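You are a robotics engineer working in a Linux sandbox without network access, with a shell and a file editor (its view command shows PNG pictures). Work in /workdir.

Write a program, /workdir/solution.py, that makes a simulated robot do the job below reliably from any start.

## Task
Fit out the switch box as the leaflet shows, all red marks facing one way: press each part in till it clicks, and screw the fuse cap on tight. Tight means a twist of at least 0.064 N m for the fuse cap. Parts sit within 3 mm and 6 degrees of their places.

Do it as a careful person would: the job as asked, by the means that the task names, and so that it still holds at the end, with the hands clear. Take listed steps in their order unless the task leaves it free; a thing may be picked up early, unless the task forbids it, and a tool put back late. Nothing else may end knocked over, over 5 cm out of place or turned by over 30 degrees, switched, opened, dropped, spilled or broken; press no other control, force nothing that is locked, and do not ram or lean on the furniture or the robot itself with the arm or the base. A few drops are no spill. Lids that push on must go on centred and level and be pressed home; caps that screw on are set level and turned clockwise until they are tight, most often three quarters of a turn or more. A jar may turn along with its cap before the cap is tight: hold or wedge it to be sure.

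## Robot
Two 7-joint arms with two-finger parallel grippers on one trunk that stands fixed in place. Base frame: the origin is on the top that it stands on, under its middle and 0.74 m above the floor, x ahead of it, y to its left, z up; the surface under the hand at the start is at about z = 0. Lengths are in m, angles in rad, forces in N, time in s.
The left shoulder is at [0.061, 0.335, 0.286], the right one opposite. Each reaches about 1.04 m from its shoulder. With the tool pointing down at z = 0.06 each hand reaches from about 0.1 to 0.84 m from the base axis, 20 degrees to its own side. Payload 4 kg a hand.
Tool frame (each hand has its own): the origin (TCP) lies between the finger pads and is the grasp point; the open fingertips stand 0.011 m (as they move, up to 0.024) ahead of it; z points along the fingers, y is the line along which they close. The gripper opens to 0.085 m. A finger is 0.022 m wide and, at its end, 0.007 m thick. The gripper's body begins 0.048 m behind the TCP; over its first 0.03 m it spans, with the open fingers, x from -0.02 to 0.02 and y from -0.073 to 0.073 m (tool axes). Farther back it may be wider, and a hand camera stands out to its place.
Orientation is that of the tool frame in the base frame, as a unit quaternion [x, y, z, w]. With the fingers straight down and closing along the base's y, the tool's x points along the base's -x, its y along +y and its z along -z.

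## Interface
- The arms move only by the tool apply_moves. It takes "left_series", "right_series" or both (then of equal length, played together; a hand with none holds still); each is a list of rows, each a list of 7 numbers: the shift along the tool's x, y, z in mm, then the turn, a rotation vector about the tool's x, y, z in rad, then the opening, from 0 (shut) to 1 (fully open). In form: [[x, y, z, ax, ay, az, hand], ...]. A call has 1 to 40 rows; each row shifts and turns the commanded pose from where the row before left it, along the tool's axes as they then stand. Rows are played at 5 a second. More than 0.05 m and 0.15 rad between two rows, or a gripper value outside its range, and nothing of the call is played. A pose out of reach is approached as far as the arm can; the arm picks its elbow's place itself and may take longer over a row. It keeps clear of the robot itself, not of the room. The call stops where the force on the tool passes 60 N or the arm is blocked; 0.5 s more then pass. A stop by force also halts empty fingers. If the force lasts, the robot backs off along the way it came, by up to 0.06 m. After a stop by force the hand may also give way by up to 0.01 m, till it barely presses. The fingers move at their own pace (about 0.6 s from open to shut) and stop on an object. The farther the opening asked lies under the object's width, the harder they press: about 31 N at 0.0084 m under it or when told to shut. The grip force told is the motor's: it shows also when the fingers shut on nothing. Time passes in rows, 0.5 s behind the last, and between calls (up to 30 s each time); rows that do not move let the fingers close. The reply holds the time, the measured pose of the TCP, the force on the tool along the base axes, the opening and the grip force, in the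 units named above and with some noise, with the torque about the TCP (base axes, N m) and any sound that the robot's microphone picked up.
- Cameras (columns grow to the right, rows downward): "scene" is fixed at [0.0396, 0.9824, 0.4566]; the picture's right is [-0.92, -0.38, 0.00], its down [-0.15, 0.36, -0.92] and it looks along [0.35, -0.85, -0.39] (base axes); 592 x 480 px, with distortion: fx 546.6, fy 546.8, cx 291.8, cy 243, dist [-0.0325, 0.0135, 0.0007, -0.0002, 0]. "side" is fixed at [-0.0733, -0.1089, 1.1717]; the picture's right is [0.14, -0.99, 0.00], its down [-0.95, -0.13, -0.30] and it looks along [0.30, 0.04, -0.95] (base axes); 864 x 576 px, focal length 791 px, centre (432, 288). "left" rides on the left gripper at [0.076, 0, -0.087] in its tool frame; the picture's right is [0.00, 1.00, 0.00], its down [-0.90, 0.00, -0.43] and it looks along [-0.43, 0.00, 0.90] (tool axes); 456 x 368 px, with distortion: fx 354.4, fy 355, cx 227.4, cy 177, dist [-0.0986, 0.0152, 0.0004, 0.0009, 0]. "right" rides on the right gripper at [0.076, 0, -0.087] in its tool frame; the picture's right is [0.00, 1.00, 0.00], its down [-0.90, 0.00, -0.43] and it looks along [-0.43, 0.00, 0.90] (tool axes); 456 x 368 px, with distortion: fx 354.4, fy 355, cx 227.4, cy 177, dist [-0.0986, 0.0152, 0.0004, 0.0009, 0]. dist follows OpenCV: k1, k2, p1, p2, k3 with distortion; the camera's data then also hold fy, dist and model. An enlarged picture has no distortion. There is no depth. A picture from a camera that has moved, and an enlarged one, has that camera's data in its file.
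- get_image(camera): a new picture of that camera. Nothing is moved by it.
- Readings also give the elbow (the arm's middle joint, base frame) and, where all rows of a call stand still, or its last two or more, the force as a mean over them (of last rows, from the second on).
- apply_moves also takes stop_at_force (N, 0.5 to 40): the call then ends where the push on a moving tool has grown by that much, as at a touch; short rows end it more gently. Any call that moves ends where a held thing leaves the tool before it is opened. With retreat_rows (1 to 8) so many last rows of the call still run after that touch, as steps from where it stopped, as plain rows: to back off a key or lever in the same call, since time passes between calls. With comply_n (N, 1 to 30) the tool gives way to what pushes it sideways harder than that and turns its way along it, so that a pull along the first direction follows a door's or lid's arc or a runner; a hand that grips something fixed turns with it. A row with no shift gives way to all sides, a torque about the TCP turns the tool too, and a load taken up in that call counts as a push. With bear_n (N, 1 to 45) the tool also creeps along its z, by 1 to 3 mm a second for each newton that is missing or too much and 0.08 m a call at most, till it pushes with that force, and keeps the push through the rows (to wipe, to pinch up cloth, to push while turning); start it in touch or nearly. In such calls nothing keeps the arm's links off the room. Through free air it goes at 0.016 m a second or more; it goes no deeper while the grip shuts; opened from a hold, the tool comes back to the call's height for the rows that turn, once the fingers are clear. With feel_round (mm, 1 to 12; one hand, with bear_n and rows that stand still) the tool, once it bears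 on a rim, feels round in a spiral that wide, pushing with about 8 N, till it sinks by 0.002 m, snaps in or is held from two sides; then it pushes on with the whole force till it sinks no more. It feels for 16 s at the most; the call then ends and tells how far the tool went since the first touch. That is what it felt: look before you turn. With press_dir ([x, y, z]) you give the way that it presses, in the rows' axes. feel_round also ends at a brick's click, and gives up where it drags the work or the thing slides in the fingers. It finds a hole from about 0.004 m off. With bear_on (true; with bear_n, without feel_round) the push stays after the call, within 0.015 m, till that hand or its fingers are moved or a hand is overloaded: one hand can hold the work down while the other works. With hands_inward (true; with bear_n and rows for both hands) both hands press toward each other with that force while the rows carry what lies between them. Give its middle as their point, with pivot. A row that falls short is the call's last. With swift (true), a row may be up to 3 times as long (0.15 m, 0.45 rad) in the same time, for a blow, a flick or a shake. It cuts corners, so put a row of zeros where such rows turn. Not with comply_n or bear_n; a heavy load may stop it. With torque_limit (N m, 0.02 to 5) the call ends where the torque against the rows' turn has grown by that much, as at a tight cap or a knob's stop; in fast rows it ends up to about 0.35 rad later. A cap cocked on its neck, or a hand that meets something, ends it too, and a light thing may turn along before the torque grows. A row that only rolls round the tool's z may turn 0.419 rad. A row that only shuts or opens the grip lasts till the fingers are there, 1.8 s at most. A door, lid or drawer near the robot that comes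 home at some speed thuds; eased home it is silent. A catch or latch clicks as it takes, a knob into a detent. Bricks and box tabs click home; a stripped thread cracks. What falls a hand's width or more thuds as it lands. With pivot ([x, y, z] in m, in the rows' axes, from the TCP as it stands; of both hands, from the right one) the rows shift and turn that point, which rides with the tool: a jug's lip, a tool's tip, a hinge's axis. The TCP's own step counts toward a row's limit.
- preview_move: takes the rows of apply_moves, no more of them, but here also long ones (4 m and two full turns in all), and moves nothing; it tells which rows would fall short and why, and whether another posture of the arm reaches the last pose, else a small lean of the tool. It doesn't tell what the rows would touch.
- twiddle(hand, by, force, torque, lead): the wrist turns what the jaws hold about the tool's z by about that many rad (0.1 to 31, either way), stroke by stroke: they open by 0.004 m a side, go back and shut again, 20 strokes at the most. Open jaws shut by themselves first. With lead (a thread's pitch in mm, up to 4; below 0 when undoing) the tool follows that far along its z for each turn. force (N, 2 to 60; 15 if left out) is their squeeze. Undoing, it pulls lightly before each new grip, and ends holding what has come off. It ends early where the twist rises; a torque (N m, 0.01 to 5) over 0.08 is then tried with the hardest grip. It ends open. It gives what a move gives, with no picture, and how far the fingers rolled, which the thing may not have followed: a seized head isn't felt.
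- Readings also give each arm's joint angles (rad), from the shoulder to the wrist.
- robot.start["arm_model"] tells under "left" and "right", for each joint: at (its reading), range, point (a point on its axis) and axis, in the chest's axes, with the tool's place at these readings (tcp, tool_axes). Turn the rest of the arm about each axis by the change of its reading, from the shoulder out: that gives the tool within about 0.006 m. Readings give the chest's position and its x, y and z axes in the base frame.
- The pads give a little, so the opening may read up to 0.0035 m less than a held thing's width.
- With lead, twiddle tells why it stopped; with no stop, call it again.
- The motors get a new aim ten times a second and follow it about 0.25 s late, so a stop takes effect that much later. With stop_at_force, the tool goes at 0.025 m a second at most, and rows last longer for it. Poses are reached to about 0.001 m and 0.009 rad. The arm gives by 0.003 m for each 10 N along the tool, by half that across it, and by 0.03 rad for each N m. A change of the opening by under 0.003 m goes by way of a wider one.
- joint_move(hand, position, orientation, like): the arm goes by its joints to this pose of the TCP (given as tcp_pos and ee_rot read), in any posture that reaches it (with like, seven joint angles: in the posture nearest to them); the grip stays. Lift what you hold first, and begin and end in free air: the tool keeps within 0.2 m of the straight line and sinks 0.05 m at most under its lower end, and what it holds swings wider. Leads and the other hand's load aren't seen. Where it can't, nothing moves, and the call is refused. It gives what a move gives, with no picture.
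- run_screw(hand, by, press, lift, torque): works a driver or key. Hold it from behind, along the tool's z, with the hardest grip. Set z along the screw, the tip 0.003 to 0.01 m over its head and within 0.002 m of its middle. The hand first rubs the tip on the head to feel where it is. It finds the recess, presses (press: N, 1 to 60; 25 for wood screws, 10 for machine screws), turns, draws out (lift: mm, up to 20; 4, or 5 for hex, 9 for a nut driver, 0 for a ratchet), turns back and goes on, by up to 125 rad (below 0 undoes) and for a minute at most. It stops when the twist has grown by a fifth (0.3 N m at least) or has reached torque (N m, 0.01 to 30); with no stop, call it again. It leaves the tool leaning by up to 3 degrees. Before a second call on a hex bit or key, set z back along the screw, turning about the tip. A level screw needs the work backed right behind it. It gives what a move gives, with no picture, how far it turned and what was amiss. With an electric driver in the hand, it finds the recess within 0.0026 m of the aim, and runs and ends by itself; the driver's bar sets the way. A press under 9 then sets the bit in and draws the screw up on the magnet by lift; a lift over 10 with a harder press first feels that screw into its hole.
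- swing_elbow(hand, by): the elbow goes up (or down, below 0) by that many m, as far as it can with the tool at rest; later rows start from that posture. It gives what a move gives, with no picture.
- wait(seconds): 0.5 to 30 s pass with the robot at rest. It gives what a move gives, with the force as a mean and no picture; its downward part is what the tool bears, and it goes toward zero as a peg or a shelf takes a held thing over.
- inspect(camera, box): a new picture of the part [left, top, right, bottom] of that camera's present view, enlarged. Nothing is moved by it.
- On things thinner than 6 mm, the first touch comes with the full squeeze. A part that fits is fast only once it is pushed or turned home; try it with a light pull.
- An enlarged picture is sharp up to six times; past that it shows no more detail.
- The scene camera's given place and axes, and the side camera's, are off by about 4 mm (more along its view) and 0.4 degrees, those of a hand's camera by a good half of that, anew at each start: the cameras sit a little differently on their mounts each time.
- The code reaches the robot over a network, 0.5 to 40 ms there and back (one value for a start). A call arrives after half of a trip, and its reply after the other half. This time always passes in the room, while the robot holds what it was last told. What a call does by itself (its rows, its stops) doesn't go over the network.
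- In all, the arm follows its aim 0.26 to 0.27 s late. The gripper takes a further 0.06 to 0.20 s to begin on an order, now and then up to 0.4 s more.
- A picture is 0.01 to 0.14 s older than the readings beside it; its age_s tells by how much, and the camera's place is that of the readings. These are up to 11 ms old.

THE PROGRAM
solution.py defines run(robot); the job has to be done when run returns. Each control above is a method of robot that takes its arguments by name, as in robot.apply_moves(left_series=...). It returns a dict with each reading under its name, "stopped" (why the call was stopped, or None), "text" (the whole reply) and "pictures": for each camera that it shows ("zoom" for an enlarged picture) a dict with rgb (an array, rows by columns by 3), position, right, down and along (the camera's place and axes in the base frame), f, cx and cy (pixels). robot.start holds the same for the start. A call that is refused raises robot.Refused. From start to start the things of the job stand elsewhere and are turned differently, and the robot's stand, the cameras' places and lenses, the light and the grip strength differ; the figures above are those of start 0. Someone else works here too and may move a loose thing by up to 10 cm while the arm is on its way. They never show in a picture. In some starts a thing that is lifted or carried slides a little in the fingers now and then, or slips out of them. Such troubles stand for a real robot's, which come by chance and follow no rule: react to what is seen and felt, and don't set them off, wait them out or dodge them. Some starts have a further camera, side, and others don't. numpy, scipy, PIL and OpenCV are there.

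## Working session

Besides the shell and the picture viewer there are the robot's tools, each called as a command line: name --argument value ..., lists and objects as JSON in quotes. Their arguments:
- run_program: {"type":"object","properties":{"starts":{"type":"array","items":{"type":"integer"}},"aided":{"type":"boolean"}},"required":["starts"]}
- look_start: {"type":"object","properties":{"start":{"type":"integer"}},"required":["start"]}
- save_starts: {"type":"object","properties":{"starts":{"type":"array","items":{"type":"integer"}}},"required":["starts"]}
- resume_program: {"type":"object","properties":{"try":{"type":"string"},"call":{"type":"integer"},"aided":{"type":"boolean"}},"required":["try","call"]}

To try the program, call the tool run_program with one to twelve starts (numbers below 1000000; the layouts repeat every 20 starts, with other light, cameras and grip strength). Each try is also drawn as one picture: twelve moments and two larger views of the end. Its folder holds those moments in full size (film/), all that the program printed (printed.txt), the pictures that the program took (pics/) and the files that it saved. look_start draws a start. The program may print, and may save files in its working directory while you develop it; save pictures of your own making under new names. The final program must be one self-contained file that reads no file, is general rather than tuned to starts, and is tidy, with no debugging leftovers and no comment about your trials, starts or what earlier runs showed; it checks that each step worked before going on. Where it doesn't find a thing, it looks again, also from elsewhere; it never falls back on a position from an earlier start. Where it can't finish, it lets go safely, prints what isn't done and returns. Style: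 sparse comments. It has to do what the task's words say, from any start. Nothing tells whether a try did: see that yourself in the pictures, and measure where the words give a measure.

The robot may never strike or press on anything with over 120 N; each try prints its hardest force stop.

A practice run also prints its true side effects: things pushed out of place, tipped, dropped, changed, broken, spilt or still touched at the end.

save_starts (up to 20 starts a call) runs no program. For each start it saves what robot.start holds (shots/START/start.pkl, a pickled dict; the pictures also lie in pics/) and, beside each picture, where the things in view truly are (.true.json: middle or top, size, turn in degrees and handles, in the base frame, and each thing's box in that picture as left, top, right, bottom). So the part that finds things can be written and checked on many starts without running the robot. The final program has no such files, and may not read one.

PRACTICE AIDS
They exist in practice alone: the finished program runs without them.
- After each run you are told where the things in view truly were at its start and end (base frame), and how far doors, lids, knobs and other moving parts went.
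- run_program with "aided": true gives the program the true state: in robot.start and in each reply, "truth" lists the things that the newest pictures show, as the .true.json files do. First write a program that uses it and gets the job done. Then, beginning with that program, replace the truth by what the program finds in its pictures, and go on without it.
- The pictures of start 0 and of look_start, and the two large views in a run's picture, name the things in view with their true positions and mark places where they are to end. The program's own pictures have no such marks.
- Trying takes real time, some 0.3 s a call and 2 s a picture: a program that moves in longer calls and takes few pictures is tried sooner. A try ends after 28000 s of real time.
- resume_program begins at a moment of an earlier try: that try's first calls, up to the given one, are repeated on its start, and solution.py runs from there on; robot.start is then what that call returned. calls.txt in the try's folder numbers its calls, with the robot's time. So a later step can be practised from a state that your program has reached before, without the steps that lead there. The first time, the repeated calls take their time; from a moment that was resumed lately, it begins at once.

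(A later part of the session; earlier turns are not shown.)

```bash
cd /workdir; cat src/see.py src/find.py src/hand.py
```

```text
from hand import *

PARTS = {'pilot lamp': 1, 'narrow switch': 2, 'three-pin socket': 1, 'fan regulator': 1, 'fuse holder': 1, 'two-pin socket': 1,
         'wide switch': 1, 'frame': 2, 'fuse': 1, 'knob': 1, 'fuse cap': 1, 'adaptor': 1, 'night lamp': 1}
FREE = (0.004, 0.004, 0.004, 0.15, 0.15, 0.15)
LEVEL = (0.004, 0.004, 0.003, 1e-4, 1e-4, 0.1)
FINE = (2, 1.2, 0.7, 0.5)


class Thing:
    def __init__(self, kind, T, fit=1.0, views=()):
        self.kind, self.shape, self.T, self.fit, self.views = kind, SHAPES[kind], T, fit, list(views)
        plain = kind == 'fuse' and not self.standing
        self.sure = fit - 0.1 * plain > (0.8, 0.78 if self.standing else 1, 0.68, 0.63)[len(views)]
        self.worth, self.looks, self.failed, self.inverted = 0, 0, [], False

    @property
    def middle(self):
        return apply(self.T, self.shape.middle)

    @property
    def corners(self):
        return apply(self.T, self.shape.corners)

    @property
    def upright(self):
        return self.T[2, 2] > 0.996

    @property
    def standing(self):
        """Whether it is upright and near the ground, as most parts are."""
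        return self.upright and self.T[2, 3] < 0.02

    @property
    def solid(self):
        return self.sure or self.fit > 0.62

    def distance(self, P):
        return self.shape.distance(apply(inv(self.T), P))

    def failures(self, arm, G):
        """How often a grasp like each of G has gone wrong with this arm."""
        return sum((np.abs(self.T @ G - T)[:, :3, :3].max((1, 2)) < 0.3) * 1.0 for by, T in self.failed if by is arm)


def judged(kind, T, views, slack, axes=np.eye(3)):
    """The thing of this kind that fits the pictures best near pose T. A frame's brown is too like wood to count in full."""
    T = refine(SHAPES[kind], views, T, slack, FINE, axes)
    fit, area, share = verdict(SHAPES[kind], views, T)
    fit *= 1.17 if kind == 'frame' else 1
    thing = Thing(kind, T, fit * min(1, 0.4 + 0.7 * share), views)
    thing.worth = (fit - (0.55 if thing.upright else 0.58)) * area
    return thing


def bare(view):
    wood, blue, brown = (LIKENESS[view.colour, PAINT[p]] for p in ('wood', 'blue', 'brown'))
    seam = np.minimum(*(cv2.dilate(m, np.ones((5, 5))) for m in (wood, blue))) > 0.5
    return seam | (wood + blue > 0.3) & (brown < 0.7)


def unclaimed(view, things):
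    free = view.open > 0
    for thing in things:
        if thing.kind != 'tray':
            margin = 0.015 if thing.kind in ('leaflet', 'trunk', 'arm base') else 0.003
            claimed = view.cover(thing.shape, thing.T, 1 + int(margin * view.f / view.eye[2]))
            if thing.kind == 'rack':
                claimed &= np.max([LIKENESS[view.colour, PAINT[p]] for p in ('cream', 'red', 'green', 'yellow', 'brown')], 0) < 0.95
            free &= ~claimed
    return free


def skin(shape, T, view):
    """Points just under the faces that the view shows, and the share of each."""
    i, area = shape.spots_seen(apply(inv(T), view.eye))
    return apply(T, shape.spot[i] - 0.0015 * shape.normal[i]), area / max(area.sum(), 1)


def blobs(view, free, framing):
    """Points, a little above the ground, of each patch of the free pixels that is frame-coloured, or else not bare."""
    size = int(np.clip(0.003 * view.f / view.eye[2], 2, 9))
    odd = ~bare(view) & free & ((LIKENESS[view.colour, PAINT['brown']] > 0.7) == framing)
    odd = cv2.morphologyEx(np.uint8(odd), cv2.MORPH_OPEN, np.ones((size, size)))
    _, label = cv2.connectedComponents(cv2.dilate(odd, np.ones((size * (12 if framing else 1),) * 2)))
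    label *= odd
    for k in 1 + np.argsort(-np.bincount(label.ravel())[1:]):
        P = view.ground(np.argwhere(label == k)[:, ::-1].astype(float), 0.015)
        if len(P) / view.scale(P.mean(0)) ** 2 > (300 if framing else 50) * MM ** 2:
            yield P


def guesses(views, P, kinds, upright, floors):
    """Kinds and poses of what shows at the points P and rests at one of the heights, the likeliest first."""
    found, view = [], views[-1]
    for kind in kinds:
        shape, step = SHAPES[kind], 0.003 if kind == 'fuse' else 0.008 if kind == 'frame' and not upright else 0.005
        places = np.concatenate([view.ground(view.project(P), z + shape.middle[2]) * (X + Y) + z * Z for z in floors])
        if kind == 'frame':
            places = (places[::len(places) // 100 + 1, None] + np.r_[level(ring(0.027, 16), 0), level(ring(0.027, 16), 0.009)]).reshape(-1, 3)
        places = np.unique((places / [step, step, MM]).round(), axis=0) * [step, step, MM]
        R = turns(shape, step, upright)
        T, score = search(shape, views, resting(shape, R, np.random.default_rng(0).permutation(places)[:500000 // len(R)]), step, upright)
        found += [(s / shape.radius, kind, guess) for s, guess in zip(score, T)]
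    return [guess[1:] for guess in sorted(found, key=lambda guess: -guess[0])]


def identify(views, P, kinds, new, earlier, floors):
    """The new thing that best explains what shows at the points P, standing if it can be; None if there is none."""
    best = None
    for upright, slack in ((True, LEVEL), (False, FREE)):
        starts = itertools.islice((guess for guess in guesses(views, P, kinds, upright, floors) if new(*guess)), 10)
        things = [thing for thing in (judged(*guess, views, slack) for guess in starts) if new(thing.kind, thing.T)]
        for thing in earlier:
            if thing.upright == upright:
                things.append(judged(thing.kind, thing.T, views, slack))
                things[-1].worth += 0.03 * abs(things[-1].worth)
        if things:
            top = max(things, key=lambda thing: thing.worth)
            if top.shape.symmetry == 1:
                things += [judged(top.kind, top.T @ pose(rot(Z, k * np.pi / 2)), views, slack) for k in (1, 2, 3)]
            best = max(things + [best] * bool(best), key=lambda thing: thing.worth)
        if best and best.standing and best.fit > 0.8:
            break
    return best


def striped(T, view):
    """The knob's pose turned to where its red stripe points."""
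    face = np.c_[np.mgrid[-13:13:0.2, -13:13:0.2].reshape(2, -1).T * MM, np.full(130 ** 2, 0.0169)]
    red = face[LIKENESS[view.pick(view.colour, apply(T, face)), PAINT['red']] > 0.5, :2]
    if len(red) < 300:
        return T
    axis = np.linalg.eigh(np.cov(red.T))[1][:, 1]
    x, y = axis * np.sign(axis @ red.mean(0))
    return T @ pose(rot(Z, np.arctan2(-x, y)))


def overturned(shape, T):
    return T @ pose(rot(X, np.pi), 2 * shape.middle[2] * Z)


def twins(shape, T, fine=False):
    """The poses in which the shape looks as at T."""
    n = 360 if fine and shape.symmetry > 2 else shape.symmetry
    return np.array([T @ pose(R) for R in rot(Z, np.arange(n) * 2 * np.pi / n)])
from parts import *

_k = np.arange(120) + 0.5
DIRECTIONS = np.c_[np.sqrt(1 - (1 - _k / 60) ** 2)[:, None] * np.c_[np.cos(2.39996 * _k), np.sin(2.39996 * _k)], 1 - _k / 60]
SPOTS, EDGES, EDGE_WIDTH = 50, 70, 5


def spread(weights, n):
    return np.searchsorted(np.cumsum(weights), (np.arange(n) + 0.5) / n * weights.sum())


def template(shape, k):
    """Rows of point, normal or tangent, paint and weight for the shape as seen from direction k."""
    if k not in shape.templates:
        eye = shape.middle + 0.5 * DIRECTIONS[k]
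        (i, area), j = shape.spots_seen(eye), shape.edges_seen(eye)
        length = shape.length[j] * np.linalg.norm(np.cross(shape.tangent[j], DIRECTIONS[k]), axis=1)
        i, j = i[spread(area, SPOTS)], j[spread(length, EDGES)]
        shape.templates[k] = np.r_[
            np.c_[shape.spot[i], shape.normal[i], shape.paint[i], np.full(SPOTS, area.sum() / SPOTS)],
            np.c_[shape.point[j], shape.tangent[j], np.zeros(EDGES), np.full(EDGES, EDGE_WIDTH * length.sum() / EDGES)]].astype(np.float32)
    return shape.templates[k]


def rate(shape, view, T, blur):
    """Evidence in mm2 for each of the poses T."""
    if len(T) > 5000:
        return np.concatenate([rate(shape, view, some, blur) for some in np.array_split(T, len(T) // 4000 + 1)])
    halvings = int(np.clip(round(np.log2(0.5 * blur * view.f / view.eye[2])), 0, 3))
    maps, shrink = view.evidence()[halvings], 0.5 ** halvings
    C = (inv(view.T) @ T).astype(np.float32)
    bins = np.argmax(-np.einsum('nab,na->nb', C[:, :3, :3], C[:, :3, 3] + C[:, :3, :3] @ shape.middle) @ DIRECTIONS.T, axis=1)
    score = np.zeros(len(T))
    for k in np.unique(bins):
        rows, n = template(shape, k), np.flatnonzero(bins == k)
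        R = C[n, :3, :3]
        P = R @ rows[:, :3].T + C[n, :3, 3:]
        xy = P[:, :2] / np.maximum(P[:, 2:], 0.01)
        t = R @ rows[SPOTS:, 3:6].T
        t = t[:, :2] - xy[:, :, SPOTS:] * t[:, 2:]
        layer = np.c_[8 + rows[:SPOTS, 6].astype(int) + (T[n, 2, :3] @ rows[:SPOTS, 3:6].T < 0.5),
                      (np.arctan2(t[:, 1], t[:, 0]) * (8 / np.pi) + 12.5).astype(int) % 8]
        u, v = (np.clip((xy[:, a] * view.f + view.centre[a] + 0.5) * shrink + 1, 0, maps.shape[1 - a] - 1).astype(int) for a in (0, 1))
        score[n] = (maps[v, u, layer] @ rows[:, 7] - NEUTRAL * rows[:, 7].sum()) / 255
    return score


def novelty(shape, view, T):
    """How much speaks for the shape at T that nothing known accounts for; 0 if nothing does."""
    rows = template(shape, np.argmax(DIRECTIONS @ (apply(inv(T), view.eye) - shape.middle)))
    return rate(shape, view, T[None], 0.002)[0] / rows[:, 7].sum()


def distinct(shape, T, score, count):
    x = T[:, :3, 0]
    side = {1: x, 2: 0.5 * (x[:, :, None] * x[:, None]).reshape(-1, 9)}.get(shape.symmetry, x[:, :0])
    key = np.c_[(T[:, :3, :3] @ shape.middle + T[:, :3, 3]) / shape.radius, T[:, :3, 2], side]
    score, kept = score.copy(), []
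    while len(kept) < count and score.max() > -np.inf:
        kept.append(np.argmax(score))
        score[np.linalg.norm(key - key[kept[-1]], axis=1) < 0.6] = -np.inf
    return T[kept]


def search(shape, views, T, step, upright, count=6):
    """The best few poses near the given ones, which lie about a step apart."""
    rng = np.random.default_rng(0)
    score = sum(rate(shape, v, T, step) for v in views)
    T = distinct(shape, T, score, count)
    n = 50 if upright else 150
    while step > 1.2 * MM:
        turn = rng.normal(0, min(step / shape.radius, 0.25) * 0.8, (len(T), n, 3)) * (Z if upright else 1)
        shift = rng.normal(0, step * 0.6, (len(T), n, 3)) * (X + Y)
        shift += rng.normal(0, step * (not upright), (len(T), n, 1)) * unit(views[-1].eye - T[:, None, :3, 3])
        turn[:, 0] = shift[:, 0] = 0
        tries = np.repeat(T[:, None], n, 1)
        tries[..., :3, :3] = Rot.from_rotvec(turn.reshape(-1, 3)).as_matrix().reshape(len(T), n, 3, 3) @ T[:, None, :3, :3]
        tries[..., :3, 3] += shift + (T[:, None, :3, :3] - tries[..., :3, :3]) @ shape.middle
        step *= 0.7
        score = sum(rate(shape, v, tries.reshape(-1, 4, 4), step) for v in views).reshape(len(T), n)
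        T = tries[np.arange(len(T)), score.argmax(1)]
    order = np.argsort(-score.max(1))
    return T[order], score.max(1)[order]


def turns(shape, step, upright):
    """Orientations that move the shape's far corners by about a step from one to the next."""
    n = int(np.clip(np.pi * shape.radius / step, 12, 40)) // 4 * 4
    spins = rot(Z, np.arange(max(n // shape.symmetry, 1)) * 2 * np.pi / n)
    if upright:
        return spins
    if shape is SHAPES['frame']:
        leans = rot(Y, np.arange(-3, 4) * 0.14)[:, None] @ rot(X, np.arange(-4, 5) * 0.29)
        return (spins[:, None, None] @ leans).reshape(-1, 3, 3)
    ups = DIRECTIONS[::3]
    leans = Rot.from_rotvec(unit(np.cross(Z, ups)) * np.arccos(ups[:, 2:])).as_matrix()
    return (leans[:, None] @ rot(Z, np.arange(12 // shape.symmetry) * np.pi / 6)).reshape(-1, 3, 3)


def resting(shape, R, places):
    """Poses with each orientation, resting at each place."""
    T = np.tile(np.eye(4), (len(R), len(places), 1, 1))
    T[..., :3, :3] = R[:, None]
    T[..., :3, 3] = places - np.c_[(R @ shape.middle)[:, :2], (R[:, 2] @ shape.corners.T).min(1)][:, None]
    return T.reshape(-1, 4, 4)


def verdict(shape, views, T):
    """How well the pictures bear out outline, paint and marks, from 0 to 1; the area seen in mm2; and its share of the whole."""
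    edges, length = support(shape, views, T)
    seen, whole = [], 0
    for view in views:
        i, area = shape.spots_seen(apply(inv(T), view.eye))
        P = apply(T, shape.spot[i])
        steep = shape.normal[i] @ T[2, :3] < 0.5
        area = area * np.where(steep, 0.5, 1)
        whole += area.sum()
        seen.append((area * view.shows(P), LIKENESS[view.pick(view.colour, P), shape.paint[i] + steep], shape.paint[i]))
    area, likeness, paint = map(np.concatenate, zip(*seen))
    marks = area * np.isin(paint, [PAINT[name] for name in ('red', 'yellow', 'hole')])
    lacking = max(1 - 2 * (marks @ likeness + 5) / (marks.sum() + 10), 0)
    fit = (edges + area @ likeness / max(area.sum(), 1)) / 2 * (1 - 0.25 * lacking)
    return fit, area.sum() + EDGE_WIDTH * length, area.sum() / max(whole, 1)


CELL = 0.004
GROUND = np.dstack(np.meshgrid(np.arange(-0.2, 1, CELL), np.arange(-1.1, 1.1, CELL), 0, indexing='ij')).reshape(300, -1, 3)
FLAT = (0.01, 0.01, 1e-4, 1e-4, 1e-4, 0.1)
BOX_SEEN = 0.45


def chart(views, paint, z=0):
    """For each view and ground cell: 1 where that paint shows at height z, -1 where another does, else 0."""
    return np.array([v.pick(np.where(LIKENESS[v.colour, PAINT[paint]] > 0.5, 1, -1) * v.open, GROUND + z * Z) for v in views])


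def patches(mask, least):
    mask = cv2.morphologyEx(np.uint8(mask), cv2.MORPH_OPEN, np.ones((3, 3)))
    _, label, stats, _ = cv2.connectedComponentsWithStats(mask)
    return [GROUND[label == k] for k in 1 + np.argsort(-stats[1:, 4]) if stats[k, 4] * CELL ** 2 > least]


def find_table(views):
    top = (chart(views, 'wood') > 0).any(0) | (chart(views, 'blue') > 0).any(0)
    cells = patches(top, 0)[0][:, :2]
    return np.percentile(cells, [0.1, 99.9], axis=0), top


def find_leaflet(views, table, top):
    inside = ((GROUND[..., :2] > table[0]) & (GROUND[..., :2] < table[1])).all(2)
    vote = np.where(top, -2, (chart(views, 'white') > 0).any(0) * inside).astype(np.float32)
    behind, ahead = (cv2.boxFilter(vote, -1, (round(0.42 / CELL), 10), anchor=(52, k)) for k in (0, 9))
    T = pose(rot(Z, -np.pi / 2), GROUND.reshape(-1, 3)[np.argmax(behind - 0.2 * np.maximum(ahead, -1))])
    return refine(SHAPES['leaflet'], views, T, (0.01, 0.02, 1e-4, 1e-4, 1e-4, 0.03), (12, 8, 5, 3))


def find_trays(views):
    for cells in patches(chart(views, 'blue', 0.014).sum(0) > 0, 0.04):
        centre, size, angle = cv2.minAreaRect(np.float32(cells[:, :2]))
        R = rot(Z, np.radians(angle + 90 * (size[0] > size[1])))
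        yield refine(SHAPES['tray'], views, pose(R, [*centre, 0]), FLAT, (3, 2))


def find_box(shape, views, places):
    T = search(shape, views, resting(shape, turns(shape, 0.02, True), places), 0.02, True)[0][0]
    T = [refine(shape, views, T @ pose(R), FLAT, (5, 3, 2, 1)) for R in rot(Z, np.array([0, np.pi]))]
    return max(T, key=lambda T: verdict(shape, views, T)[0])
from find import *

DOWN = np.diag([-1.0, 1, -1])
WIDEST = 0.085


def tip(gap):
    """How far the fingertips stand ahead of the TCP."""
    return np.sqrt(0.05715 ** 2 - (gap / 2 - 0.0049) ** 2) - 0.0325


@functools.lru_cache(None)
def gripper_mm(gap, whole):
    g, t = gap / 2, tip(gap * MM) / MM
    link = ((g + 2, t - 37.5), (g + 15, t - 32), (g + 32, t - 46), (61 + g / 4, -62), (61 + g / 4, -88), (10, -88), (10, -50))
    finger = [block(22, 6.5, t - 37.5, t, (0, g + 3.25)), block(14, 7, t - 37.5, t - 6.5, (0, g + 10)),
              np.array([(x, y, z) for x in (-18, 18) for y, z in link])]
    body = [block(42, 84, -105, -48), lathe((39, -140), (39, -100), n=12), lathe((48, -250), (48, -140), n=12),
            block(24, 34, -125, -83, (-45, 0)), block(66, 28, -122, -83, (66, 0)), block(44, 86, -170, -136, (56, 0))]
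    shape = Shape([(s, 'black') for s in finger + [s * [1, -1, 1] for s in finger] + body * whole], step=10)
    rims = np.array([(x, side * (g + y), t) for x in (-11, -5.5, 0, 5.5, 11) for y in (0, 6.5) for side in (-1, 1)])
    shape.cloud = np.r_[rims * MM, shape.corners, shape.cloud]
    return shape


def gripper(gap, whole=True):
    return gripper_mm(int(round(gap / MM)), whole)


def width(part, grasp):
    """The width of the part where the fingers close on it."""
    x, y, _ = apply(inv(grasp), np.r_[part.shape.corners, part.shape.cloud]).T
    return np.ptp(y[(np.abs(x) < 0.012) & (np.abs(y) < 0.035)])
```

```bash
cd /workdir; cat src/arm.py src/room.py src/plan.py
```

```text
from see import *
from kin import *

STILL = [0, 0, 0, 0, 0, 0]
SLIP_ALARM = 'left the tool'
THREAD = 2
# Balls that cover an arm: shares of foot, shoulder, elbow, wrist and TCP, and radius.
BALLS = np.array([[1 - s, s, 0, 0, 0, 0.055] for s in (0.2, 0.45, 0.7, 1)] + [[0, 1 - s, s, 0, 0, 0.06] for s in np.arange(1, 7) / 6]
                 + [[0, 0, 1 - s, s, 0, 0.055] for s in np.arange(1, 6) / 5] + [[0, 0, 0, 1 - s, s, 0.05] for s in (0.2, 0.4)]
                 + [[0, 0, 0, 0.35, 0.65, 0.11], [0, 0, 0, 0.05, 0.95, 0.07]])


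class Trouble(Exception):
    pass


class Refusal(Trouble):
    pass


class Arm:
    """One arm with its gripper and camera."""

    def __init__(self, robot, hand, readings):
        self.robot, self.hand, self.readings = robot, hand, readings
        self.chain = Chain(robot.start['arm_model'][hand], np.array(robot.start['chest position']))
        self.lens = robot.start['pictures'][hand]
        self.camera, self.mount, self.gain = inv(self.T) @ View(self.lens).given, np.eye(4), np.ones(3)
        self.aim, self.opening, self.home, self.barred = self.T, WIDEST, None, []
        self.held = self.grasp = self.origin = None

    def read(self, name):
        return np.array(self.readings[f'{self.hand}_{name}'])

    @property
    def T(self):
        return pose(Rot.from_quat(self.read('ee_rot')).as_matrix(), self.read('tcp_pos'))

    @property
    def q(self):
        return self.read('joint angles')

    @property
    def gap(self):
        return float(self.read('finger_gap'))

    @property
    def span(self):
        return width(self.held, self.grasp)

    @property
    def holding(self):
        return bool(self.held) and self.gap > max(self.span - 0.009, 0.0012)

    def call(self, control, **arguments):
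        """Runs a control, counts the latches heard to take or give, and tells why it stopped, if it did."""
        try:
            reply = getattr(self.robot, control)(**arguments)
        except self.robot.Refused as refusal:
            raise Refusal(f'{control} refused: {refusal}') from None
        self.readings.update(reply)
        heard = ' '.join(line for line in reply['text'].splitlines() if line.startswith('heard'))
        self.readings['clicks'] += heard.count('snap') - heard.count('pop')
        if self.held:
            self.held.T = self.T @ inv(self.grasp)
            if not self.holding:
                self.aim = self.T
                raise Trouble(f'the {self.held.kind} slipped out of the fingers')
        return reply['stopped']

    def rows(self, rows, **options):
        series = [[*map(float, row), self.opening / WIDEST] for row in rows]
        stopped = self.call('apply_moves', **{f'{self.hand}_series': series}, **options)
        for row in rows:
            self.aim = self.aim @ pose(Rot.from_rotvec(row[3:]).as_matrix(), np.array(row[:3]) * MM)
        if stopped or 'bear_n' in options:
            self.aim = self.T
        return stopped

    def line(self, T, step=0.03, **options):
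        D = inv(self.aim) @ T
        turn = rotvec(D[:3, :3])
        n = min(int(max(np.linalg.norm(D[:3, 3]) / step, np.linalg.norm(turn) / 0.14)) + 1, 40)
        stopped = self.rows([[*Rot.from_rotvec(-turn * i / n).apply(D[:3, 3]) / n / MM, *turn / n] for i in range(n)], **options)
        return self.line(T, step, **options) if SLIP_ALARM in (stopped or '') else stopped

    def bear(self, force, rows=6, **options):
        """Pushes straight down, giving way sideways unless other options are given."""
        self.rows([STILL] * rows, bear_n=force, press_dir=(-self.T[2, :3]).tolist(), **options or {'comply_n': 1})

    def grip(self, opening):
        if opening != self.opening:
            self.opening = float(np.clip(opening, 0, WIDEST))
            self.rows([STILL])

    def twiddle(self, by, force, **options):
        stopped = self.call('twiddle', hand=self.hand, by=by, force=force, lead=THREAD * np.sign(by), **options)
        self.aim, self.opening = self.T, self.gap
        return stopped

    def go(self, T, q=None):
        if q is None:
            (q,), (valid,) = self.chain.solve(T[None])
            if not valid:
                raise Trouble('out of reach')
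        stopped = self.call('joint_move', hand=self.hand, position=T[:3, 3].tolist(), like=q.tolist(),
                            orientation=Rot.from_matrix(T[:3, :3]).as_quat().tolist())
        self.aim = self.T if stopped else T
        if SLIP_ALARM in (stopped or ''):
            self.go(T, q)
        elif stopped:
            raise Trouble(stopped)

    def picture(self, P=None, pad=0):
        """An undistorted picture of the whole view, or an enlarged one of the points P."""
        size = np.array(self.lens['rgb'].shape[1::-1])
        low, high = np.zeros(2), size
        if P is not None:
            c = apply(inv(self.T @ self.camera @ self.mount), P)
            x = np.clip(c[:, :2] / c[:, 2:], -1, 1)
            uv = x * (1 + self.lens.get('dist', [0])[0] * (x ** 2).sum(1, keepdims=True)) * self.lens['f'] + [self.lens['cx'], self.lens['cy']]
            pad = pad / c[:, 2].mean() * self.lens['f']
            low, high = np.clip(uv.min(0) - pad, 0, size - 40), np.clip(uv.max(0) + pad, 40, size)
        return View(self.robot.inspect(camera=self.hand, box=[int(v) for v in (*low, *high)])['pictures']['zoom'], self.mount, self.gain)

    def body(self, q):
        """The centres of the arm's balls and the tool's poses in postures q."""
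        L = self.chain.links(q)
        T = L[:, 6] @ self.chain.tool
        joints = [L[:, j, :3, :3] @ self.chain.point[j] + L[:, j, :3, 3] for j in (1, 3, 5)]
        return BALLS[:, :5] @ np.stack([joints[0] * (X + Y), *joints, T[:, :3, 3]], 1), T

    def outline(self):
        """Points on the gripper and on what it holds, in the tool's frame."""
        cloud = gripper(self.gap).cloud
        return np.r_[cloud, apply(inv(self.grasp), self.held.shape.corners)] if self.held else cloud
from arm import *

HIGH = 0.125
# The robot refuses to bring its arms closer together than this.
ARMS_APART = 0.011
SHELF_DEPTH, SHELF_HEIGHT = 0.25, 0.75


def carried(T, P):
    return P @ T[..., :3, :3].swapaxes(-1, -2) + T[..., None, :3, 3]


def backed(T, distance):
    return T @ pose(p=-distance * Z)


def lifted(T, height):
    T = T.copy()
    T[..., 2, 3] += height
    return T


def aloft(T, outline):
    """The tool's poses raised till hand and load pass over all that lies on the table."""
    return lifted(T, np.maximum(HIGH - carried(T, outline)[..., 2].min(-1), 0))


def shortest(length, passable):
    """The shortest way from node 0 to node 1 by passable edges, which are only checked as needed."""
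    passable = functools.lru_cache(None)(passable)
    for _ in range(400):
        way, before = [0], dijkstra(length, indices=1, return_predecessors=True)[1]
        while before[way[-1]] >= 0:
            way.append(before[way[-1]])
        blocked = next((edge for edge in zip(way, way[1:]) if not passable(*edge)), None)
        if not blocked:
            return way if way[-1] == 1 else None
        length[blocked] = length[blocked[::-1]] = np.inf


class Room:
    """What stands where, and how the arms get about in it."""

    def __init__(self, robot):
        self.readings = dict(robot.start, clicks=0)
        self.arms = [Arm(robot, hand, self.readings) for hand in ('left', 'right')]
        self.things = [Thing('trunk', np.eye(4))] + [Thing('arm base', pose(p=arm.chain.shoulder * (X + Y))) for arm in self.arms]
        self.table, self.box, self.active = np.array([[-1.0, -1], [1, 1]]), None, self.arms[0]

    @property
    def clicks(self):
        return self.readings['clicks']

    def of(self, *kinds):
        return [thing for thing in self.things if thing.kind in kinds]

    def floor(self, p):
        return 0.004 * any(np.abs(apply(inv(tray.T), p)).max() < 0.155 for tray in self.of('tray'))

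    def on_box(self, part):
        P = apply(inv(self.box.T) @ part.T, part.shape.cloud)
        return ((np.abs(P[:, :2]) < (0.095, 0.075)).all(1) & (P[:, 2] > 0.02)).any()

    def other(self, arm):
        return self.arms[arm is self.arms[0]]

    def spare(self, arm, q, outline):
        """For each posture, the least distance from walls, tall things and the robot itself."""
        other = self.other(arm)
        balls, T = arm.body(q)
        P = np.concatenate([balls[:, 5:-2], carried(T, outline)], 1)
        r = np.r_[BALLS[5:-2, 5], np.zeros(len(outline))]
        x, y, z = np.moveaxis(P, 2, 0)
        (_, right), (back, left) = self.table
        room = [back - 0.01 - x, y - right - 0.01, left + 0.05 - y, np.maximum(back - SHELF_DEPTH - x, SHELF_HEIGHT - z), z - 0.03 + (r == 0)]
        for thing in self.of('leaflet', 'trunk'):
            room.append(thing.distance(P.reshape(-1, 3)).reshape(x.shape))
        there = other.body((other.q if other.home is None else other.home[1])[None])[0][0]
        apart = (np.linalg.norm(P[:, :, None] - there, axis=3) - BALLS[:, 5]).min(2)
        room.append(apart - ARMS_APART * (apart - r < ARMS_APART))
        room.append((np.linalg.norm(P[:, :, None] - balls[:, None, :8], axis=3) - BALLS[:8, 5]).min(2) - 0.015 + (np.arange(len(r)) < 8))
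        return (np.min(room, 0) - r).min(1)

    def clearance(self, T, gap, skip=None):
        """The least distance of the gripper at pose T from the table and the things on it."""
        hand = gripper(gap)
        points = apply(T, hand.cloud)
        least = points[:, 2].min()
        for thing in self.things:
            if thing is not skip and thing.solid and np.linalg.norm(thing.middle - T[:3, 3]) < thing.shape.radius + 0.26:
                P = apply(inv(T) @ thing.T, thing.shape.cloud)
                P = P[((P > hand.corners.min(0) - 0.01) & (P < hand.corners.max(0) + 0.01)).all(1)]
                near = points[np.linalg.norm(points - thing.middle, axis=1) < thing.shape.radius + 0.01]
                least = min(least, hand.distance(P).min(initial=1), thing.distance(near).min(initial=1))
        return least

    def passable(self, arm, a, b, outline, leeway):
        """Whether the straight way between two postures is clear, or at least not much tighter than its ends."""
        way = np.linspace(a, b, int(np.abs(b - a).max() / 0.08) + 3)
        P = carried(arm.body(way)[1], outline)
        bow, low = np.linalg.norm(P[:, 0] - np.linspace(P[0, 0], P[-1, 0], len(P)), axis=1).max(), P[..., 2].min(1)
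        if bow > 0.19 or low.min() < max(min(HIGH, low[0], low[-1]) - 0.02, min(low[0], low[-1]) - 0.045):
            return False
        spare = self.spare(arm, way, outline)
        return spare.min() > min(0.02, spare[0] - leeway, spare[-1] - leeway)

    def route(self, arm, T, refused=()):
        """A short clear way by the joints to pose T, as poses with their postures, with no leg like a refused one."""
        chain, outline, rng = arm.chain, arm.outline(), np.random.default_rng(0)
        ends = np.array([arm.T, T] + [lifted(end, h) for end in (arm.T, T) for h in (0.08, 0.18)])
        known, valid = chain.solve(ends)
        if not valid[1]:
            return None
        known[0], valid[0] = arm.q, True
        hubs = np.tile(chain.solve(pose(DOWN, chain.shoulder + [0.3, 0, 0.04])[None])[0], (9, 1))
        hubs[:, 0], hubs[:, 6] = np.linspace(-2, 2, 9), known[:2, 6].mean()
        for count, leeway in ((0, 0.003), (100, 0.003), (300, 0.012)):
            mixed = rng.dirichlet([1, 1, 1], count) @ [*known[:2], hubs[4]] + rng.normal(0, [0.5, 0.3, 0, 0.3, 0.1, 0.3, 0.2], (count, 7))
            q = np.r_[known[valid], hubs, mixed.clip(*(chain.range + [0.1, -0.1]).T)]
            poses = np.r_[ends[valid], arm.body(q[valid.sum():])[1]]
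            spare = self.spare(arm, q, outline)
            keep = (spare > 0.02) & (carried(poses, outline)[..., 2].min(1) > HIGH - 0.001)
            keep[:valid.sum()] = spare[:valid.sum()] > min(0.02, *spare[:2] - leeway)
            q, poses = q[keep], poses[keep]
            length = np.abs(q[:, None] - q).max(2) + 0.3
            for a, b in refused:
                length[np.ix_(np.abs(q - a).max(1) < 0.25, np.abs(q - b).max(1) < 0.25)] = np.inf
            way = shortest(np.maximum(length, length.T), lambda i, j: self.passable(arm, q[i], q[j], outline, leeway))
            if way:
                return [(poses[i], q[i]) for i in way[1:]]

    def rise(self, arm):
        T = aloft(arm.aim, arm.outline())
        if T[2, 3] > arm.aim[2, 3] + 0.003 and arm.line(T):
            raise Trouble(arm.readings['stopped'])

    def move(self, arm, T):
        self.rise(arm)
        refused = []
        while len(refused) < 7 and (way := self.route(arm, T, refused)):
            try:
                for stop, q in way:
                    arm.go(stop, q)
                return
            except Refusal:
                refused.append((arm.q, q))
        arm.barred.append(arm.chain.solve(T[None])[0][0])
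        raise Trouble('no clear way')

    def park(self, arm):
        if arm.home is not None and np.abs(arm.q - arm.home[1]).max() > 0.1:
            self.move(arm, arm.home[0])

    def travel(self, arm, T):
        """Brings the tool to T from above, with the other arm out of the way."""
        self.park(self.other(arm))
        self.active = arm
        above = aloft(T, arm.outline())
        self.move(arm, above)
        if above[2, 3] > T[2, 3] + 0.001:
            arm.go(T)

    def choose_homes(self):
        for arm, side in zip(self.arms, (1, -1)):
            R = rot(Z, side * np.linspace(0, 1.6, 17))
            T = np.array([pose(turn @ rot(Z, np.pi) @ DOWN, arm.chain.shoulder + turn @ [0.26, 0, 0.04]) for turn in R])
            q, valid = arm.chain.solve(T)
            away = np.minimum(np.linalg.norm(T[:, :2, 3] - self.box.middle[:2], axis=1), 0.5) - 0.001 * np.arange(len(T))
            k = np.argmax(away - 10 * np.maximum(0.04 - self.spare(arm, q, arm.outline()), 0) - 10 * ~valid)
            arm.home = T[k], q[k]
from room import *

# Heights of the grip above the foot (mm) for fitting a part, the most that the tool may lean then (degrees), and other heights.
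HOLDS = {kind: ([25.5], 20, [14, 5]) for kind in PARTS} | {
    'frame': ([8.5], 20, []), 'fuse': ([25.5, 28], 90, [16, 5]), 'knob': ([9.5], 20, [4.5]), 'fuse cap': ([12.5, 17.5], 20, [5]),
    'adaptor': ([32.5, 39], 60, [22]), 'night lamp': ([26.5, 31], 60, [21])}
LEANS = np.radians([0, -8, 8, -16, 16, *range(30, 181, 15), *range(-165, -20, 15)])
# How far the fingertips reach past the point gripped, how far aside on the pads it lies (mm), and how little that is liked.
BITES, CORNER_BITES = [(4.5, 0, 0), (2.5, 0, 0.4), (8, 0, 0.3)], [(1.4, -9.3, 1), (1.4, 9.3, 1)]
ROUND = ('fuse', 'knob', 'fuse cap')
# Parts with a rocker or pins, which are not gripped from foot to top.
DELICATE = ('narrow switch', 'wide switch', 'adaptor', 'night lamp')
TOP_HEAVY = ('fuse', 'adaptor', 'night lamp')
STAND_OFF = 0.1


def level_turn(part):
    """The turn about its axis that brings a lying round part's y level."""
    return np.arctan2(part.T[2, 1], part.T[2, 0]) if part.kind in ROUND and abs(part.T[2, 2]) < 0.99 else 0


def pinches(part, fitting):
    """Ways to pinch the part: axes whose y is the line of closing, the point gripped, the width there, and how little it is liked."""
    (heights, _, others), rounded = HOLDS[part.kind], part.kind in ROUND
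    for turn in level_turn(part) + np.arange(0, 24, 1 if rounded else 6) * np.pi / 12:
        A, on_ribs = rot(Z, turn), (part.kind == 'knob') * np.cos(KNOB_RIBS * turn / 2) ** 2
        along, across = np.ptp(part.shape.corners @ A[:, :2], axis=0)
        for height, aside in itertools.product(heights + others * (not fitting), [0] if rounded else [0, -1, 1, -2, 2] + [-4, 4] * (not fitting)):
            p, dislike = A[:, 0] * aside * along / 10 + height * MM * Z, 0.3 * abs(aside) + 0.06 * abs(height - heights[0]) + 0.6 * on_ribs
            if across < 0.07:
                yield A, p, across, dislike
            if part.kind == 'frame' and not fitting and abs(aside) < 2:
                yield from ((A, p + side * A[:, 1] * (across - BAR) / 2, BAR, dislike + 10 * across) for side in (-1, 1))
    if not fitting and part.kind not in DELICATE + ('frame',) and abs(part.T[2, 2]) < 0.7:
        top = rot(Z, np.arctan2(part.T[2, 1], part.T[2, 0]) + np.pi / 2)
        for side in (-1, 1):
            yield top @ rot(X, np.pi / 2) @ rot(Z, (1 + side) * np.pi / 2), part.shape.middle, 2 * part.shape.middle[2], 1


def grasps(part, fitting, floor):
    """Tool poses in the part's frame that grip it, to fit it or only to move it, and how little each is to be liked."""
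    leans = LEANS[np.abs(LEANS) < np.radians(HOLDS[part.kind][1] + 1)] if fitting else LEANS
    bites = BITES + CORNER_BITES * (part.kind == 'fuse' or part.kind in ROUND and not fitting)
    G, dislikes = [], []
    for A, p, across, dislike in pinches(part, fitting):
        for lean, R in zip(leans, A @ rot(Y, leans) @ DOWN):
            up = part.T[2, :3] @ R
            for depth, shift, more in bites:
                if up[2] < 0.05 and part.T[2] @ [*p, 1] + (up[0] * shift + up[2] * depth - 11 * abs(up[0])) * MM > floor:
                    G.append(pose(R, p + R @ [shift * MM, 0, depth * MM - tip(across)]))
                    dislikes.append(dislike + more + abs(lean))
    return np.reshape(G, (-1, 4, 4)), np.array(dislikes)


def lowest(goals, G):
    """The height of the open gripper's lowest point, for each grasp and each of the part's poses."""
    ups, like = np.unique(goals[:, 2].round(5), axis=0, return_inverse=True)
    return (carried(G, gripper(WIDEST).corners) @ ups[:, :3].T + ups[:, 3]).min(1)[:, like.ravel()]


def stations(T, back):
    """The poses that the tool passes when it works at T."""
    return np.array([T, lifted(T, 0.11), backed(T, back), aloft(backed(T, back), gripper(WIDEST).corners)])


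def strain(arm, T, back):
    """How awkward it is to work at about each tool pose and to come to it from back along the tool; infinite if it can't be done."""
    _, first, like = np.unique((T[:, :3] * [30, 30, 30, 40]).round().reshape(-1, 12), axis=0, return_index=True, return_inverse=True)
    T = T[first]
    cost, downward = np.full(len(T), np.inf), np.flatnonzero(T[:, 2, 2] < 0.05)
    for i in np.array_split(downward, len(downward) // 4000 + 1) if len(downward) else ():
        q, valid = arm.chain.solve(stations(T[i], back).reshape(-1, 4, 4))
        q, valid = q.reshape(4, -1, 7), valid.reshape(4, -1).all(0)
        slack = np.minimum(q - arm.chain.range[:, 0], arm.chain.range[:, 1] - q)
        slack[..., 3] = np.minimum(slack[..., 3], q[..., 3] - 0.35)
        awkward = np.arccos(-T[i, 2, 2].clip(-1, 1)) + 2 * np.maximum(0.25 - slack.min((0, 2)), 0) + 0.05 * np.abs(q[0, :, 6])
        awkward += sum(3 * (np.abs(q - barred)[..., :6].max(2) < 0.3).any(0) for barred in arm.barred)
        cost[i] = np.where(valid & (np.ptp(q, axis=0).max(1) < 1), awkward, np.inf)
    return cost[like.ravel()]


class Planner:
    """Chooses the arm, the grasp and where a part is put."""

    def __init__(self, room):
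        self.room = room

    def free(self, arm, T, gap, back):
        q, valid = arm.chain.solve(stations(T, back))
        return valid.all() and self.room.spare(arm, q[:1], gripper(gap).cloud)[0] > 0 and self.room.spare(arm, q[2:], gripper(WIDEST).cloud).min() > 0.01

    def opening(self, part, grasp):
        """How wide to open the fingers for the grasp, and the room that this leaves."""
        T, across = part.T @ grasp, width(part, grasp)
        shut = min(self.room.clearance(T, across + 0.002, part), self.room.clearance(backed(T, STAND_OFF), WIDEST) - 0.005)
        if shut < 0:
            return across, shut
        return max(((gap, min(shut, self.room.clearance(T, gap))) for gap in across + np.array([0.02, 0.014, 0.008])), key=lambda o: min(o[1], 0.006))

    def can_put(self, arm, part, grasp, goal, least=0.0006):
        T, across = goal @ grasp, width(part, grasp)
        return all(self.room.clearance(T, gap, part) > least for gap in (across - 0.003, across + 0.007)) and self.free(arm, T, across, 0.05)

    def options(self, arms, G, cost, goals, goal_costs):
        """Arms, grasps and goals that are in reach, the best first."""
        found = []
        for arm, arm_cost in zip(arms, cost):
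            i, k = np.nonzero(np.isfinite(arm_cost[:, None]) & (lowest(goals, G) > 0))
            total = arm_cost[i] + goal_costs[k] + strain(arm, goals[k] @ G[i], 0.05)
            found += [(total[n], arm, i[n], goals[k[n]]) for n in np.flatnonzero(np.isfinite(total))]
        return sorted(found, key=lambda option: option[0])

    def transfer(self, part, goals, goal_costs, fitting):
        """The best arm, grasp and goal to take the part to one of the goals, and their cost; None if there is no way."""
        G, dislike = grasps(part, fitting, self.room.floor(part.middle))
        cost = [dislike + strain(arm, part.T @ G, STAND_OFF) + 0.3 * (arm is not self.room.active) + part.failures(arm, G) for arm in self.room.arms]

        @functools.lru_cache(None)
        def tightness(arm, i):
            gap, room = self.opening(part, G[i])
            return max(0.004 - room, 0) / 0.004 if room > 0.0006 and self.free(arm, part.T @ G[i], gap, STAND_OFF) else np.inf

        best, least = None, np.inf
        for total, arm, i, goal in self.options(self.room.arms, G, cost, goals, goal_costs):
            if total >= least:
                break
            if total + tightness(arm, i) < least and self.can_put(arm, part, G[i], goal):
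                least = total + tightness(arm, i)
                best = arm, G[i], goal, least
        return best

    def goal(self, arm, goals, goal_costs):
        """The best of the goals for what the arm holds. The fingers may touch down just short of it."""
        for _, _, _, goal in self.options([arm], arm.grasp[None], np.zeros((1, 1)), goals, goal_costs):
            if self.can_put(arm, arm.held, arm.grasp, lifted(goal, 0.002), -0.0005):
                return goal

    def stroke(self, T, grasp):
        """The arm that best turns a part at T about its axis, the grasp to begin each stroke with, and the stroke's angle."""
        G, found = grasp @ [pose(R) for R in rot(Z, np.arange(84) * 0.1)], []
        for arm in self.room.arms:
            q, valid = arm.chain.solve(T @ G)
            spare = self.room.spare(arm, q, gripper(0.036).cloud) * (valid & np.r_[True, np.abs(np.diff(q[:, 6])) < 1])
            cost = strain(arm, T @ G, 0.05) + 0.2 * (arm is not self.room.active)
            for i, n in itertools.product(range(63), range(5, 21)):
                least, roll = spare[i:i + n + 1].min(), np.abs(q[i:i + n + 1, 6]).max()
                if least > 0.005:
                    found.append((cost[i] + 0.2 * roll + 150 * max(0.02 - least, 0) - 0.1 * n, arm, G[i], 0.1 * n))
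        return min(found, key=lambda option: option[0])[1:]

    def stages(self, part, tilts):
        """Poses, tilted by any of the angles, in which the part can be put down on free ground that both arms reach, and their costs."""
        room, rng = self.room, np.random.default_rng(len(part.failed))
        spots = GROUND[::5, ::5].reshape(-1, 3)
        spots = spots[((spots[:, :2] > room.table[0] + 0.1) & (spots[:, :2] < room.table[1] - 0.1)).all(1)]
        taken = np.concatenate([apply(t.T, t.shape.cloud) for t in room.things if t is not part])
        space = cKDTree(taken[taken[:, 2] > 0.006, :2]).query(spots[:, :2])[0] - part.shape.radius
        reach = np.array([np.linalg.norm(spots[:, :2] - arm.chain.shoulder[:2], axis=1) for arm in room.arms])
        cost = 5 * np.maximum(np.abs(reach - 0.46) - 0.17, 0).sum(0) + 10 * np.maximum(0.06 - space, 0) + np.where(space < 0.01, np.inf, 0)
        cost += np.linalg.norm(spots - room.box.middle, axis=1)
        attitudes = np.unique([rot(axis, np.radians(tilt)).round(9) for tilt in tilts for axis in (X, -X, Y, -Y)], axis=0)
        R, goals, costs = (rot(Z, np.arange(8) * np.pi / 4)[:, None] @ attitudes @ rot(Z, -level_turn(part))).reshape(-1, 3, 3), [], []
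        while len(goals) < 4 and np.isfinite(cost.min()):
            spot = spots[np.argmin(cost)]
            goals.append(resting(part.shape, R, spot[None] + room.floor(spot) * Z))
            costs.append(cost.min() + (np.abs(R[:, 2]).max(1) < 0.99) + rng.uniform(0, 0.3 * len(part.failed), len(R)))
            cost[np.linalg.norm(spots - spot, axis=1) < 0.1] = np.inf
        return np.reshape(goals, (-1, 4, 4)), np.ravel(costs)

    def staging(self, part):
        """A plan to put the part down on free ground: the right way up, else on its side, else upside down. It may tip the last bit."""
        tiers = ((0,) if part.kind in TOP_HEAVY else (0, 20), (90, 105), (180,))
        for tilts in ((150,), (135,), (120,)) + tiers if part.inverted else tiers:
            if plan := self.transfer(part, *self.stages(part, tilts), False):
                return plan
```

```bash
cd /workdir; cat my/devtail.py; ls runs | tail -8
```

```text
# ---- development harness ----
import sys, os, pickle, time, traceback, resource
np.set_printoptions(precision=1, suppress=True, linewidth=200)
LOG = []
class Recorder:
    def __init__(s, robot): s.robot, s.start, s.Refused, s.calls, s.t, s.n = robot, robot.start, robot.Refused, [], 0, 0; s.truth = []
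    def __getattr__(s, name):
        def call(**k):
            s.n += 1
            if s.t > STASH.get('progress', 0) + LIMIT: raise TimeUp
            try: r = getattr(s.robot, name)(**k)
            except s.robot.Refused as e:
                s.calls.append((name, k, str(e))); say('REFUSED', name, str(e)[:200]); raise
            keep = dict(r)
            if 'pictures' in r: keep['pictures'] = {c: dict(p, rgb=int(p['rgb'].sum())) for c, p in r['pictures'].items()}
            s.calls.append((name, k, keep)); s.t = r.get('t', s.t); s.truth = r.get('truth', []) if name == 'inspect' else s.truth
            if name != 'inspect':
                extra = [l for l in r['text'].split('\n') if not l.startswith(('left_', 'right_', 'chest', 't:', 'stops so far')) and 'joints allow' not in l and not l.startswith('truth')]
                h = k.get('hand') or ('left' if 'left_series' in k else 'right')
                opts = {a: b for a, b in k.items() if a in ('stop_at_force', 'bear_n', 'feel_round', 'torque_limit')}
                if extra or opts or name == 'twiddle': say('  ', name[:5], h[0], opts or '', np.array(r[h + '_tcp_pos']) * 1000, 'F', r[h + '_contact_force'], 'gap', r[h + '_finger_gap'], ' / '.join(extra)[:330])
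            return r
        return call
def say(*a):
    LOG.append(f'{REC.n:4d} {REC.t:6.1f} ' + ' '.join(map(str, a)))
    if ECHO: print(LOG[-1])
def ps(T): return f"{T[:3, 3] * 1000} yaw {np.degrees(np.arctan2(T[1, 0], T[0, 0])):.1f} tilt {np.degrees(np.arccos(min(1, T[2, 2]))):.1f}"
def ts(t): return t and f"{t.kind} mid {t.middle * 1000} yaw {np.degrees(np.arctan2(t.T[1, 0], t.T[0, 0])):.1f} tilt {np.degrees(np.arccos(min(1, t.T[2, 2]))):.1f} fit {t.fit:.2f} v{len(t.views)}"
def delta(A, B): D = inv(A) @ B; return f"{D[:3, 3] * 1000} {np.degrees(rotvec(D[:3, :3]))}"
def wrap(cls, name, before=None, after=None):
    f = getattr(cls, name)
    def g(*a, **k):
        b = before(*a, **k) if before else None
        r = f(*a, **k)
        if after: after(r, b, *a, **k)
        return r
    setattr(cls, name, g)
ECHO, STASH = False, {}
KIND = {'cartridge fuse': 'fuse', 'switch box': 'box', 'trim frame': 'frame', 'regulator knob': 'knob', 'three-pin adaptor': 'adaptor', 'plug-in night lamp': 'night lamp'}
def true_off(t):
    L = [x for x in REC.truth if KIND.get(x['name'], x['name'].replace(' module', '')) == t.kind]
    if not L: return '-'
    x = min(L, key=lambda x: np.linalg.norm(x['centre'] - t.middle))
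    return f"{(x['centre'] - t.middle) @ t.T[:3, :3] * 1000} t{x.get('tilt')}"
_support, _judged = support, judged
def support(*a, **k):
    r = STASH['support'] = _support(*a, **k); return r
def judged(*a, **k):
    r = _judged(*a, **k); STASH.setdefault('judged', []).append(r); STASH['judged'] = STASH['judged'][-10:]; return r
wrap(Scout, 'survey', after=lambda r, b, s: say('table', s.room.table.ravel() * 1000, *[f'| {t.kind} {ps(t.T)}' for t in s.room.of('leaflet', 'tray', 'rack', 'box')]))
wrap(Scout, 'calibrate', after=lambda r, b, s, arm: say('calib', arm.hand, delta(np.eye(4), arm.mount), 'box', ps(s.room.box.T), 'sup %.2f' % STASH['support'][0], 'gain', *arm.gain.round(3)))
wrap(Scout, 'find_box', after=lambda r, b, s, arm: say('FOUND BOX', ps(s.room.box.T), 'sup %.2f' % STASH['support'][0]))
wrap(Scout, 'make_out', after=lambda r, b, s, *a, **k: say('see', ts(r), r and r.sure and 'SURE' or ''))
wrap(Scout, 'visit', after=lambda r, b, s, spot, d, *a, **k: say('visit', r.hand, spot * 1000, d))
wrap(Scout, 'examine', after=lambda r, b, s, arm, part: say('examined', part.kind, '->', delta(part.T, r.T) if r else 'GONE'))
wrap(Scout, 'doubt', after=lambda r, b, s, spot=None: spot is not None and say('DOUBT', spot * 1000))
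wrap(Scout, 'seek', after=lambda r, b, s, c=None: (not c or s.missing()) and say('seek', s.missing(), len(s.room.of(*PARTS)), 'parts'))
wrap(Scout, 'track_box', lambda s, *a: s.room.box.T, lambda r, b, s, *a: say('box', delta(b, s.room.box.T), 'sup %.2f %.0f' % STASH['support']))
wrap(Planner, 'transfer', after=lambda r, b, s, part, g, c, fitting: say('plan', 'direct' if fitting else 'STAGE', r and f"{r[0].hand} cost {r[3]:.1f} lean {np.degrees(np.arccos(np.clip(-r[1][2, 2], -1, 1))):.0f} goal {r[2][:3, 3] * 1000}"))
wrap(Job, 'fit', lambda s: say('==', s.todo[0].kind), lambda r, b, s: r and say('done', s.fitted[-1].kind, s.fitted[-1].seat, 'clicks', s.room.readings['clicks']))
wrap(Job, 'pick', after=lambda r, b, s, arm, part, G: say('pick', r, 'gap %.1f' % (arm.gap * 1000)))
wrap(Job, 'put_down', lambda s, arm, goal: say('PUT', arm.held.kind, ps(goal)))
wrap(Job, 'push_in', lambda s, arm, goal, e: say('over', delta(goal, arm.held.T), 'true', true_off(arm.held)), lambda r, b, s, arm, goal, e: say('in', *map(bool, r), delta(goal, arm.held.T)))
wrap(Job, 'seated', after=lambda r, b, s, arm, step, c: say('seated', r, delta(s.place(step), STASH['judged'][-1].T), 'fit %.2f' % STASH['judged'][-1].fit))
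wrap(Job, 'press', lambda s, step: say('PRESS', step.kind))
wrap(Job, 'tighten', lambda s, step: say('TIGHTEN'), lambda r, b, s, step: say('tight', s.turned))
import re
START = int((re.findall(r'start(\d+)', os.environ.get('DEV_RUN', os.getcwd())) or [0])[-1])
DICE, DROPPED = np.random.default_rng(START), set()
ODDS = lambda n: (0.3 if n > 7 else 0.4 if n > 5 else 0.75) * (1000 <= START < 2000)
def test_drop(r, b, job, arm, part, G):
    """Practice only: lets the part go on the way, to exercise the recovery."""
    n = len(job.todo)
    if not r or n in DROPPED: return
    DROPPED.add(n)
    if DICE.random() > ODDS(n): return
    a, tilt = DICE.choice([0, DICE.uniform(), DICE.uniform(), 1]), DICE.normal(0, 0.2, 3) * (X + Y) * (DICE.random() < 0.6)
    T = pose(Rot.from_rotvec(tilt).as_matrix() @ arm.aim[:3, :3], arm.aim[:3, 3] + a * (job.place(job.todo[0])[:3, 3] - arm.held.middle) * (X + Y))
    with contextlib.suppress(Trouble): job.room.move(arm, aloft(T, arm.outline()))
    if not arm.holding: raise Trouble('slip')
    say('DROP', part.kind, arm.held.middle * 1000)
    arm.robot.apply_moves(**{arm.hand + '_series': [[0, 0, 0, 0, 0, 0, min((arm.gap + 0.012) / WIDEST, 1)]]})
    arm.rows([STILL])
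wrap(Job, 'pick', after=test_drop)
_print = print
def print(*a):
    _print(*a)
    if sys.exc_info()[0] not in (None, Trouble): say('CRASH', traceback.format_exc())
class TimeUp(BaseException): pass
LIMIT = 550
wrap(Job, 'fit', after=lambda r, b, s: r and STASH.update(progress=REC.t))
def restore(st, robot):
    job = Job(robot); room = job.room
    room.readings.update(st['readings']); room.table = st['table']; room.things = []
    for kind, T, fit, sure in st['things']:
        room.things.append(Thing(kind, T, fit)); room.things[-1].sure = sure
    room.box, room.active = room.of('box')[0], room.arms[st['active']]
    for arm, a in zip(room.arms, st['arms']): arm.mount, arm.gain, arm.home, arm.aim, arm.opening = a
    job.scout.wanted, job.scout.box_used = dict(st['wanted']), True
    for step in st['fitted']: add_fitted(job, Step(*step))
    return job
def add_fitted(job, step):
    job.todo.remove(step); job.fitted.append(step); box, shape = job.room.box, SHAPES[step.kind]
    solids, marks = ([(points + step.seat, paint) for points, paint in pieces] for pieces in (shape.solids, shape.marks))
    box.shape = Shape(box.shape.solids + solids, box.shape.marks + marks, 2)
def resumed(robot):
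    global DICE, ODDS
    import glob
    st = next(st for st in (pickle.load(open(f, 'rb')) for f in glob.glob('/workdir/my/states/*.pkl')) if abs(st['t'] - robot.start['t']) < 0.06)
    seed = int(open('/workdir/my/seed').read()) + 1; open('/workdir/my/seed', 'w').write(str(seed)) if type(robot.robot).__name__ != 'Replay' else 0
    seed = robot.start.setdefault('seed', seed); now = robot.start
    DICE, ODDS = np.random.default_rng(seed), eval(now.setdefault('odds', open('/workdir/my/odds').read()))
    robot.start = st['start']; job = restore(st, robot); robot.start = now; robot.t = STASH['progress'] = st['t']
    say('resumed', st['run'], 'seed', seed)
    job.scout.survey = lambda: None
    try: job.work()
    except Trouble as e: print('Stopped', e)
    job.finish(); print('todo', [s.kind for s in job.todo], 'tight', job.tight, 'seed', seed)
_init = Trouble.__init__
def _trouble(s, *a): _init(s, *a); say('TROUBLE', *a)
Trouble.__init__ = _trouble
_run = run
def run(robot):
    global REC
    REC, t0 = Recorder(robot), time.process_time()
    REC.start = dict(REC.start)
    try: (resumed if robot.start['t'] > 1 else _run)(REC)
    except (Exception, TimeUp): say('CRASH', traceback.format_exc()); _print(LOG[-1])
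    say('end cpu %.0f rss %d %s' % (time.process_time() - t0, resource.getrusage(0).ru_maxrss / 1000, os.getcwd())); print(LOG[-1])
    if type(robot).__name__ != 'Replay':
        open('log.txt', 'w').write('\n'.join(LOG) + '\n'); pickle.dump((dict(REC.start), REC.calls), open('rec.pkl', 'wb'))
030_start1002
030_start1007
030_start1013
030_start1016
031_start1007
032_start1016
033_start1007
034_start1016
```

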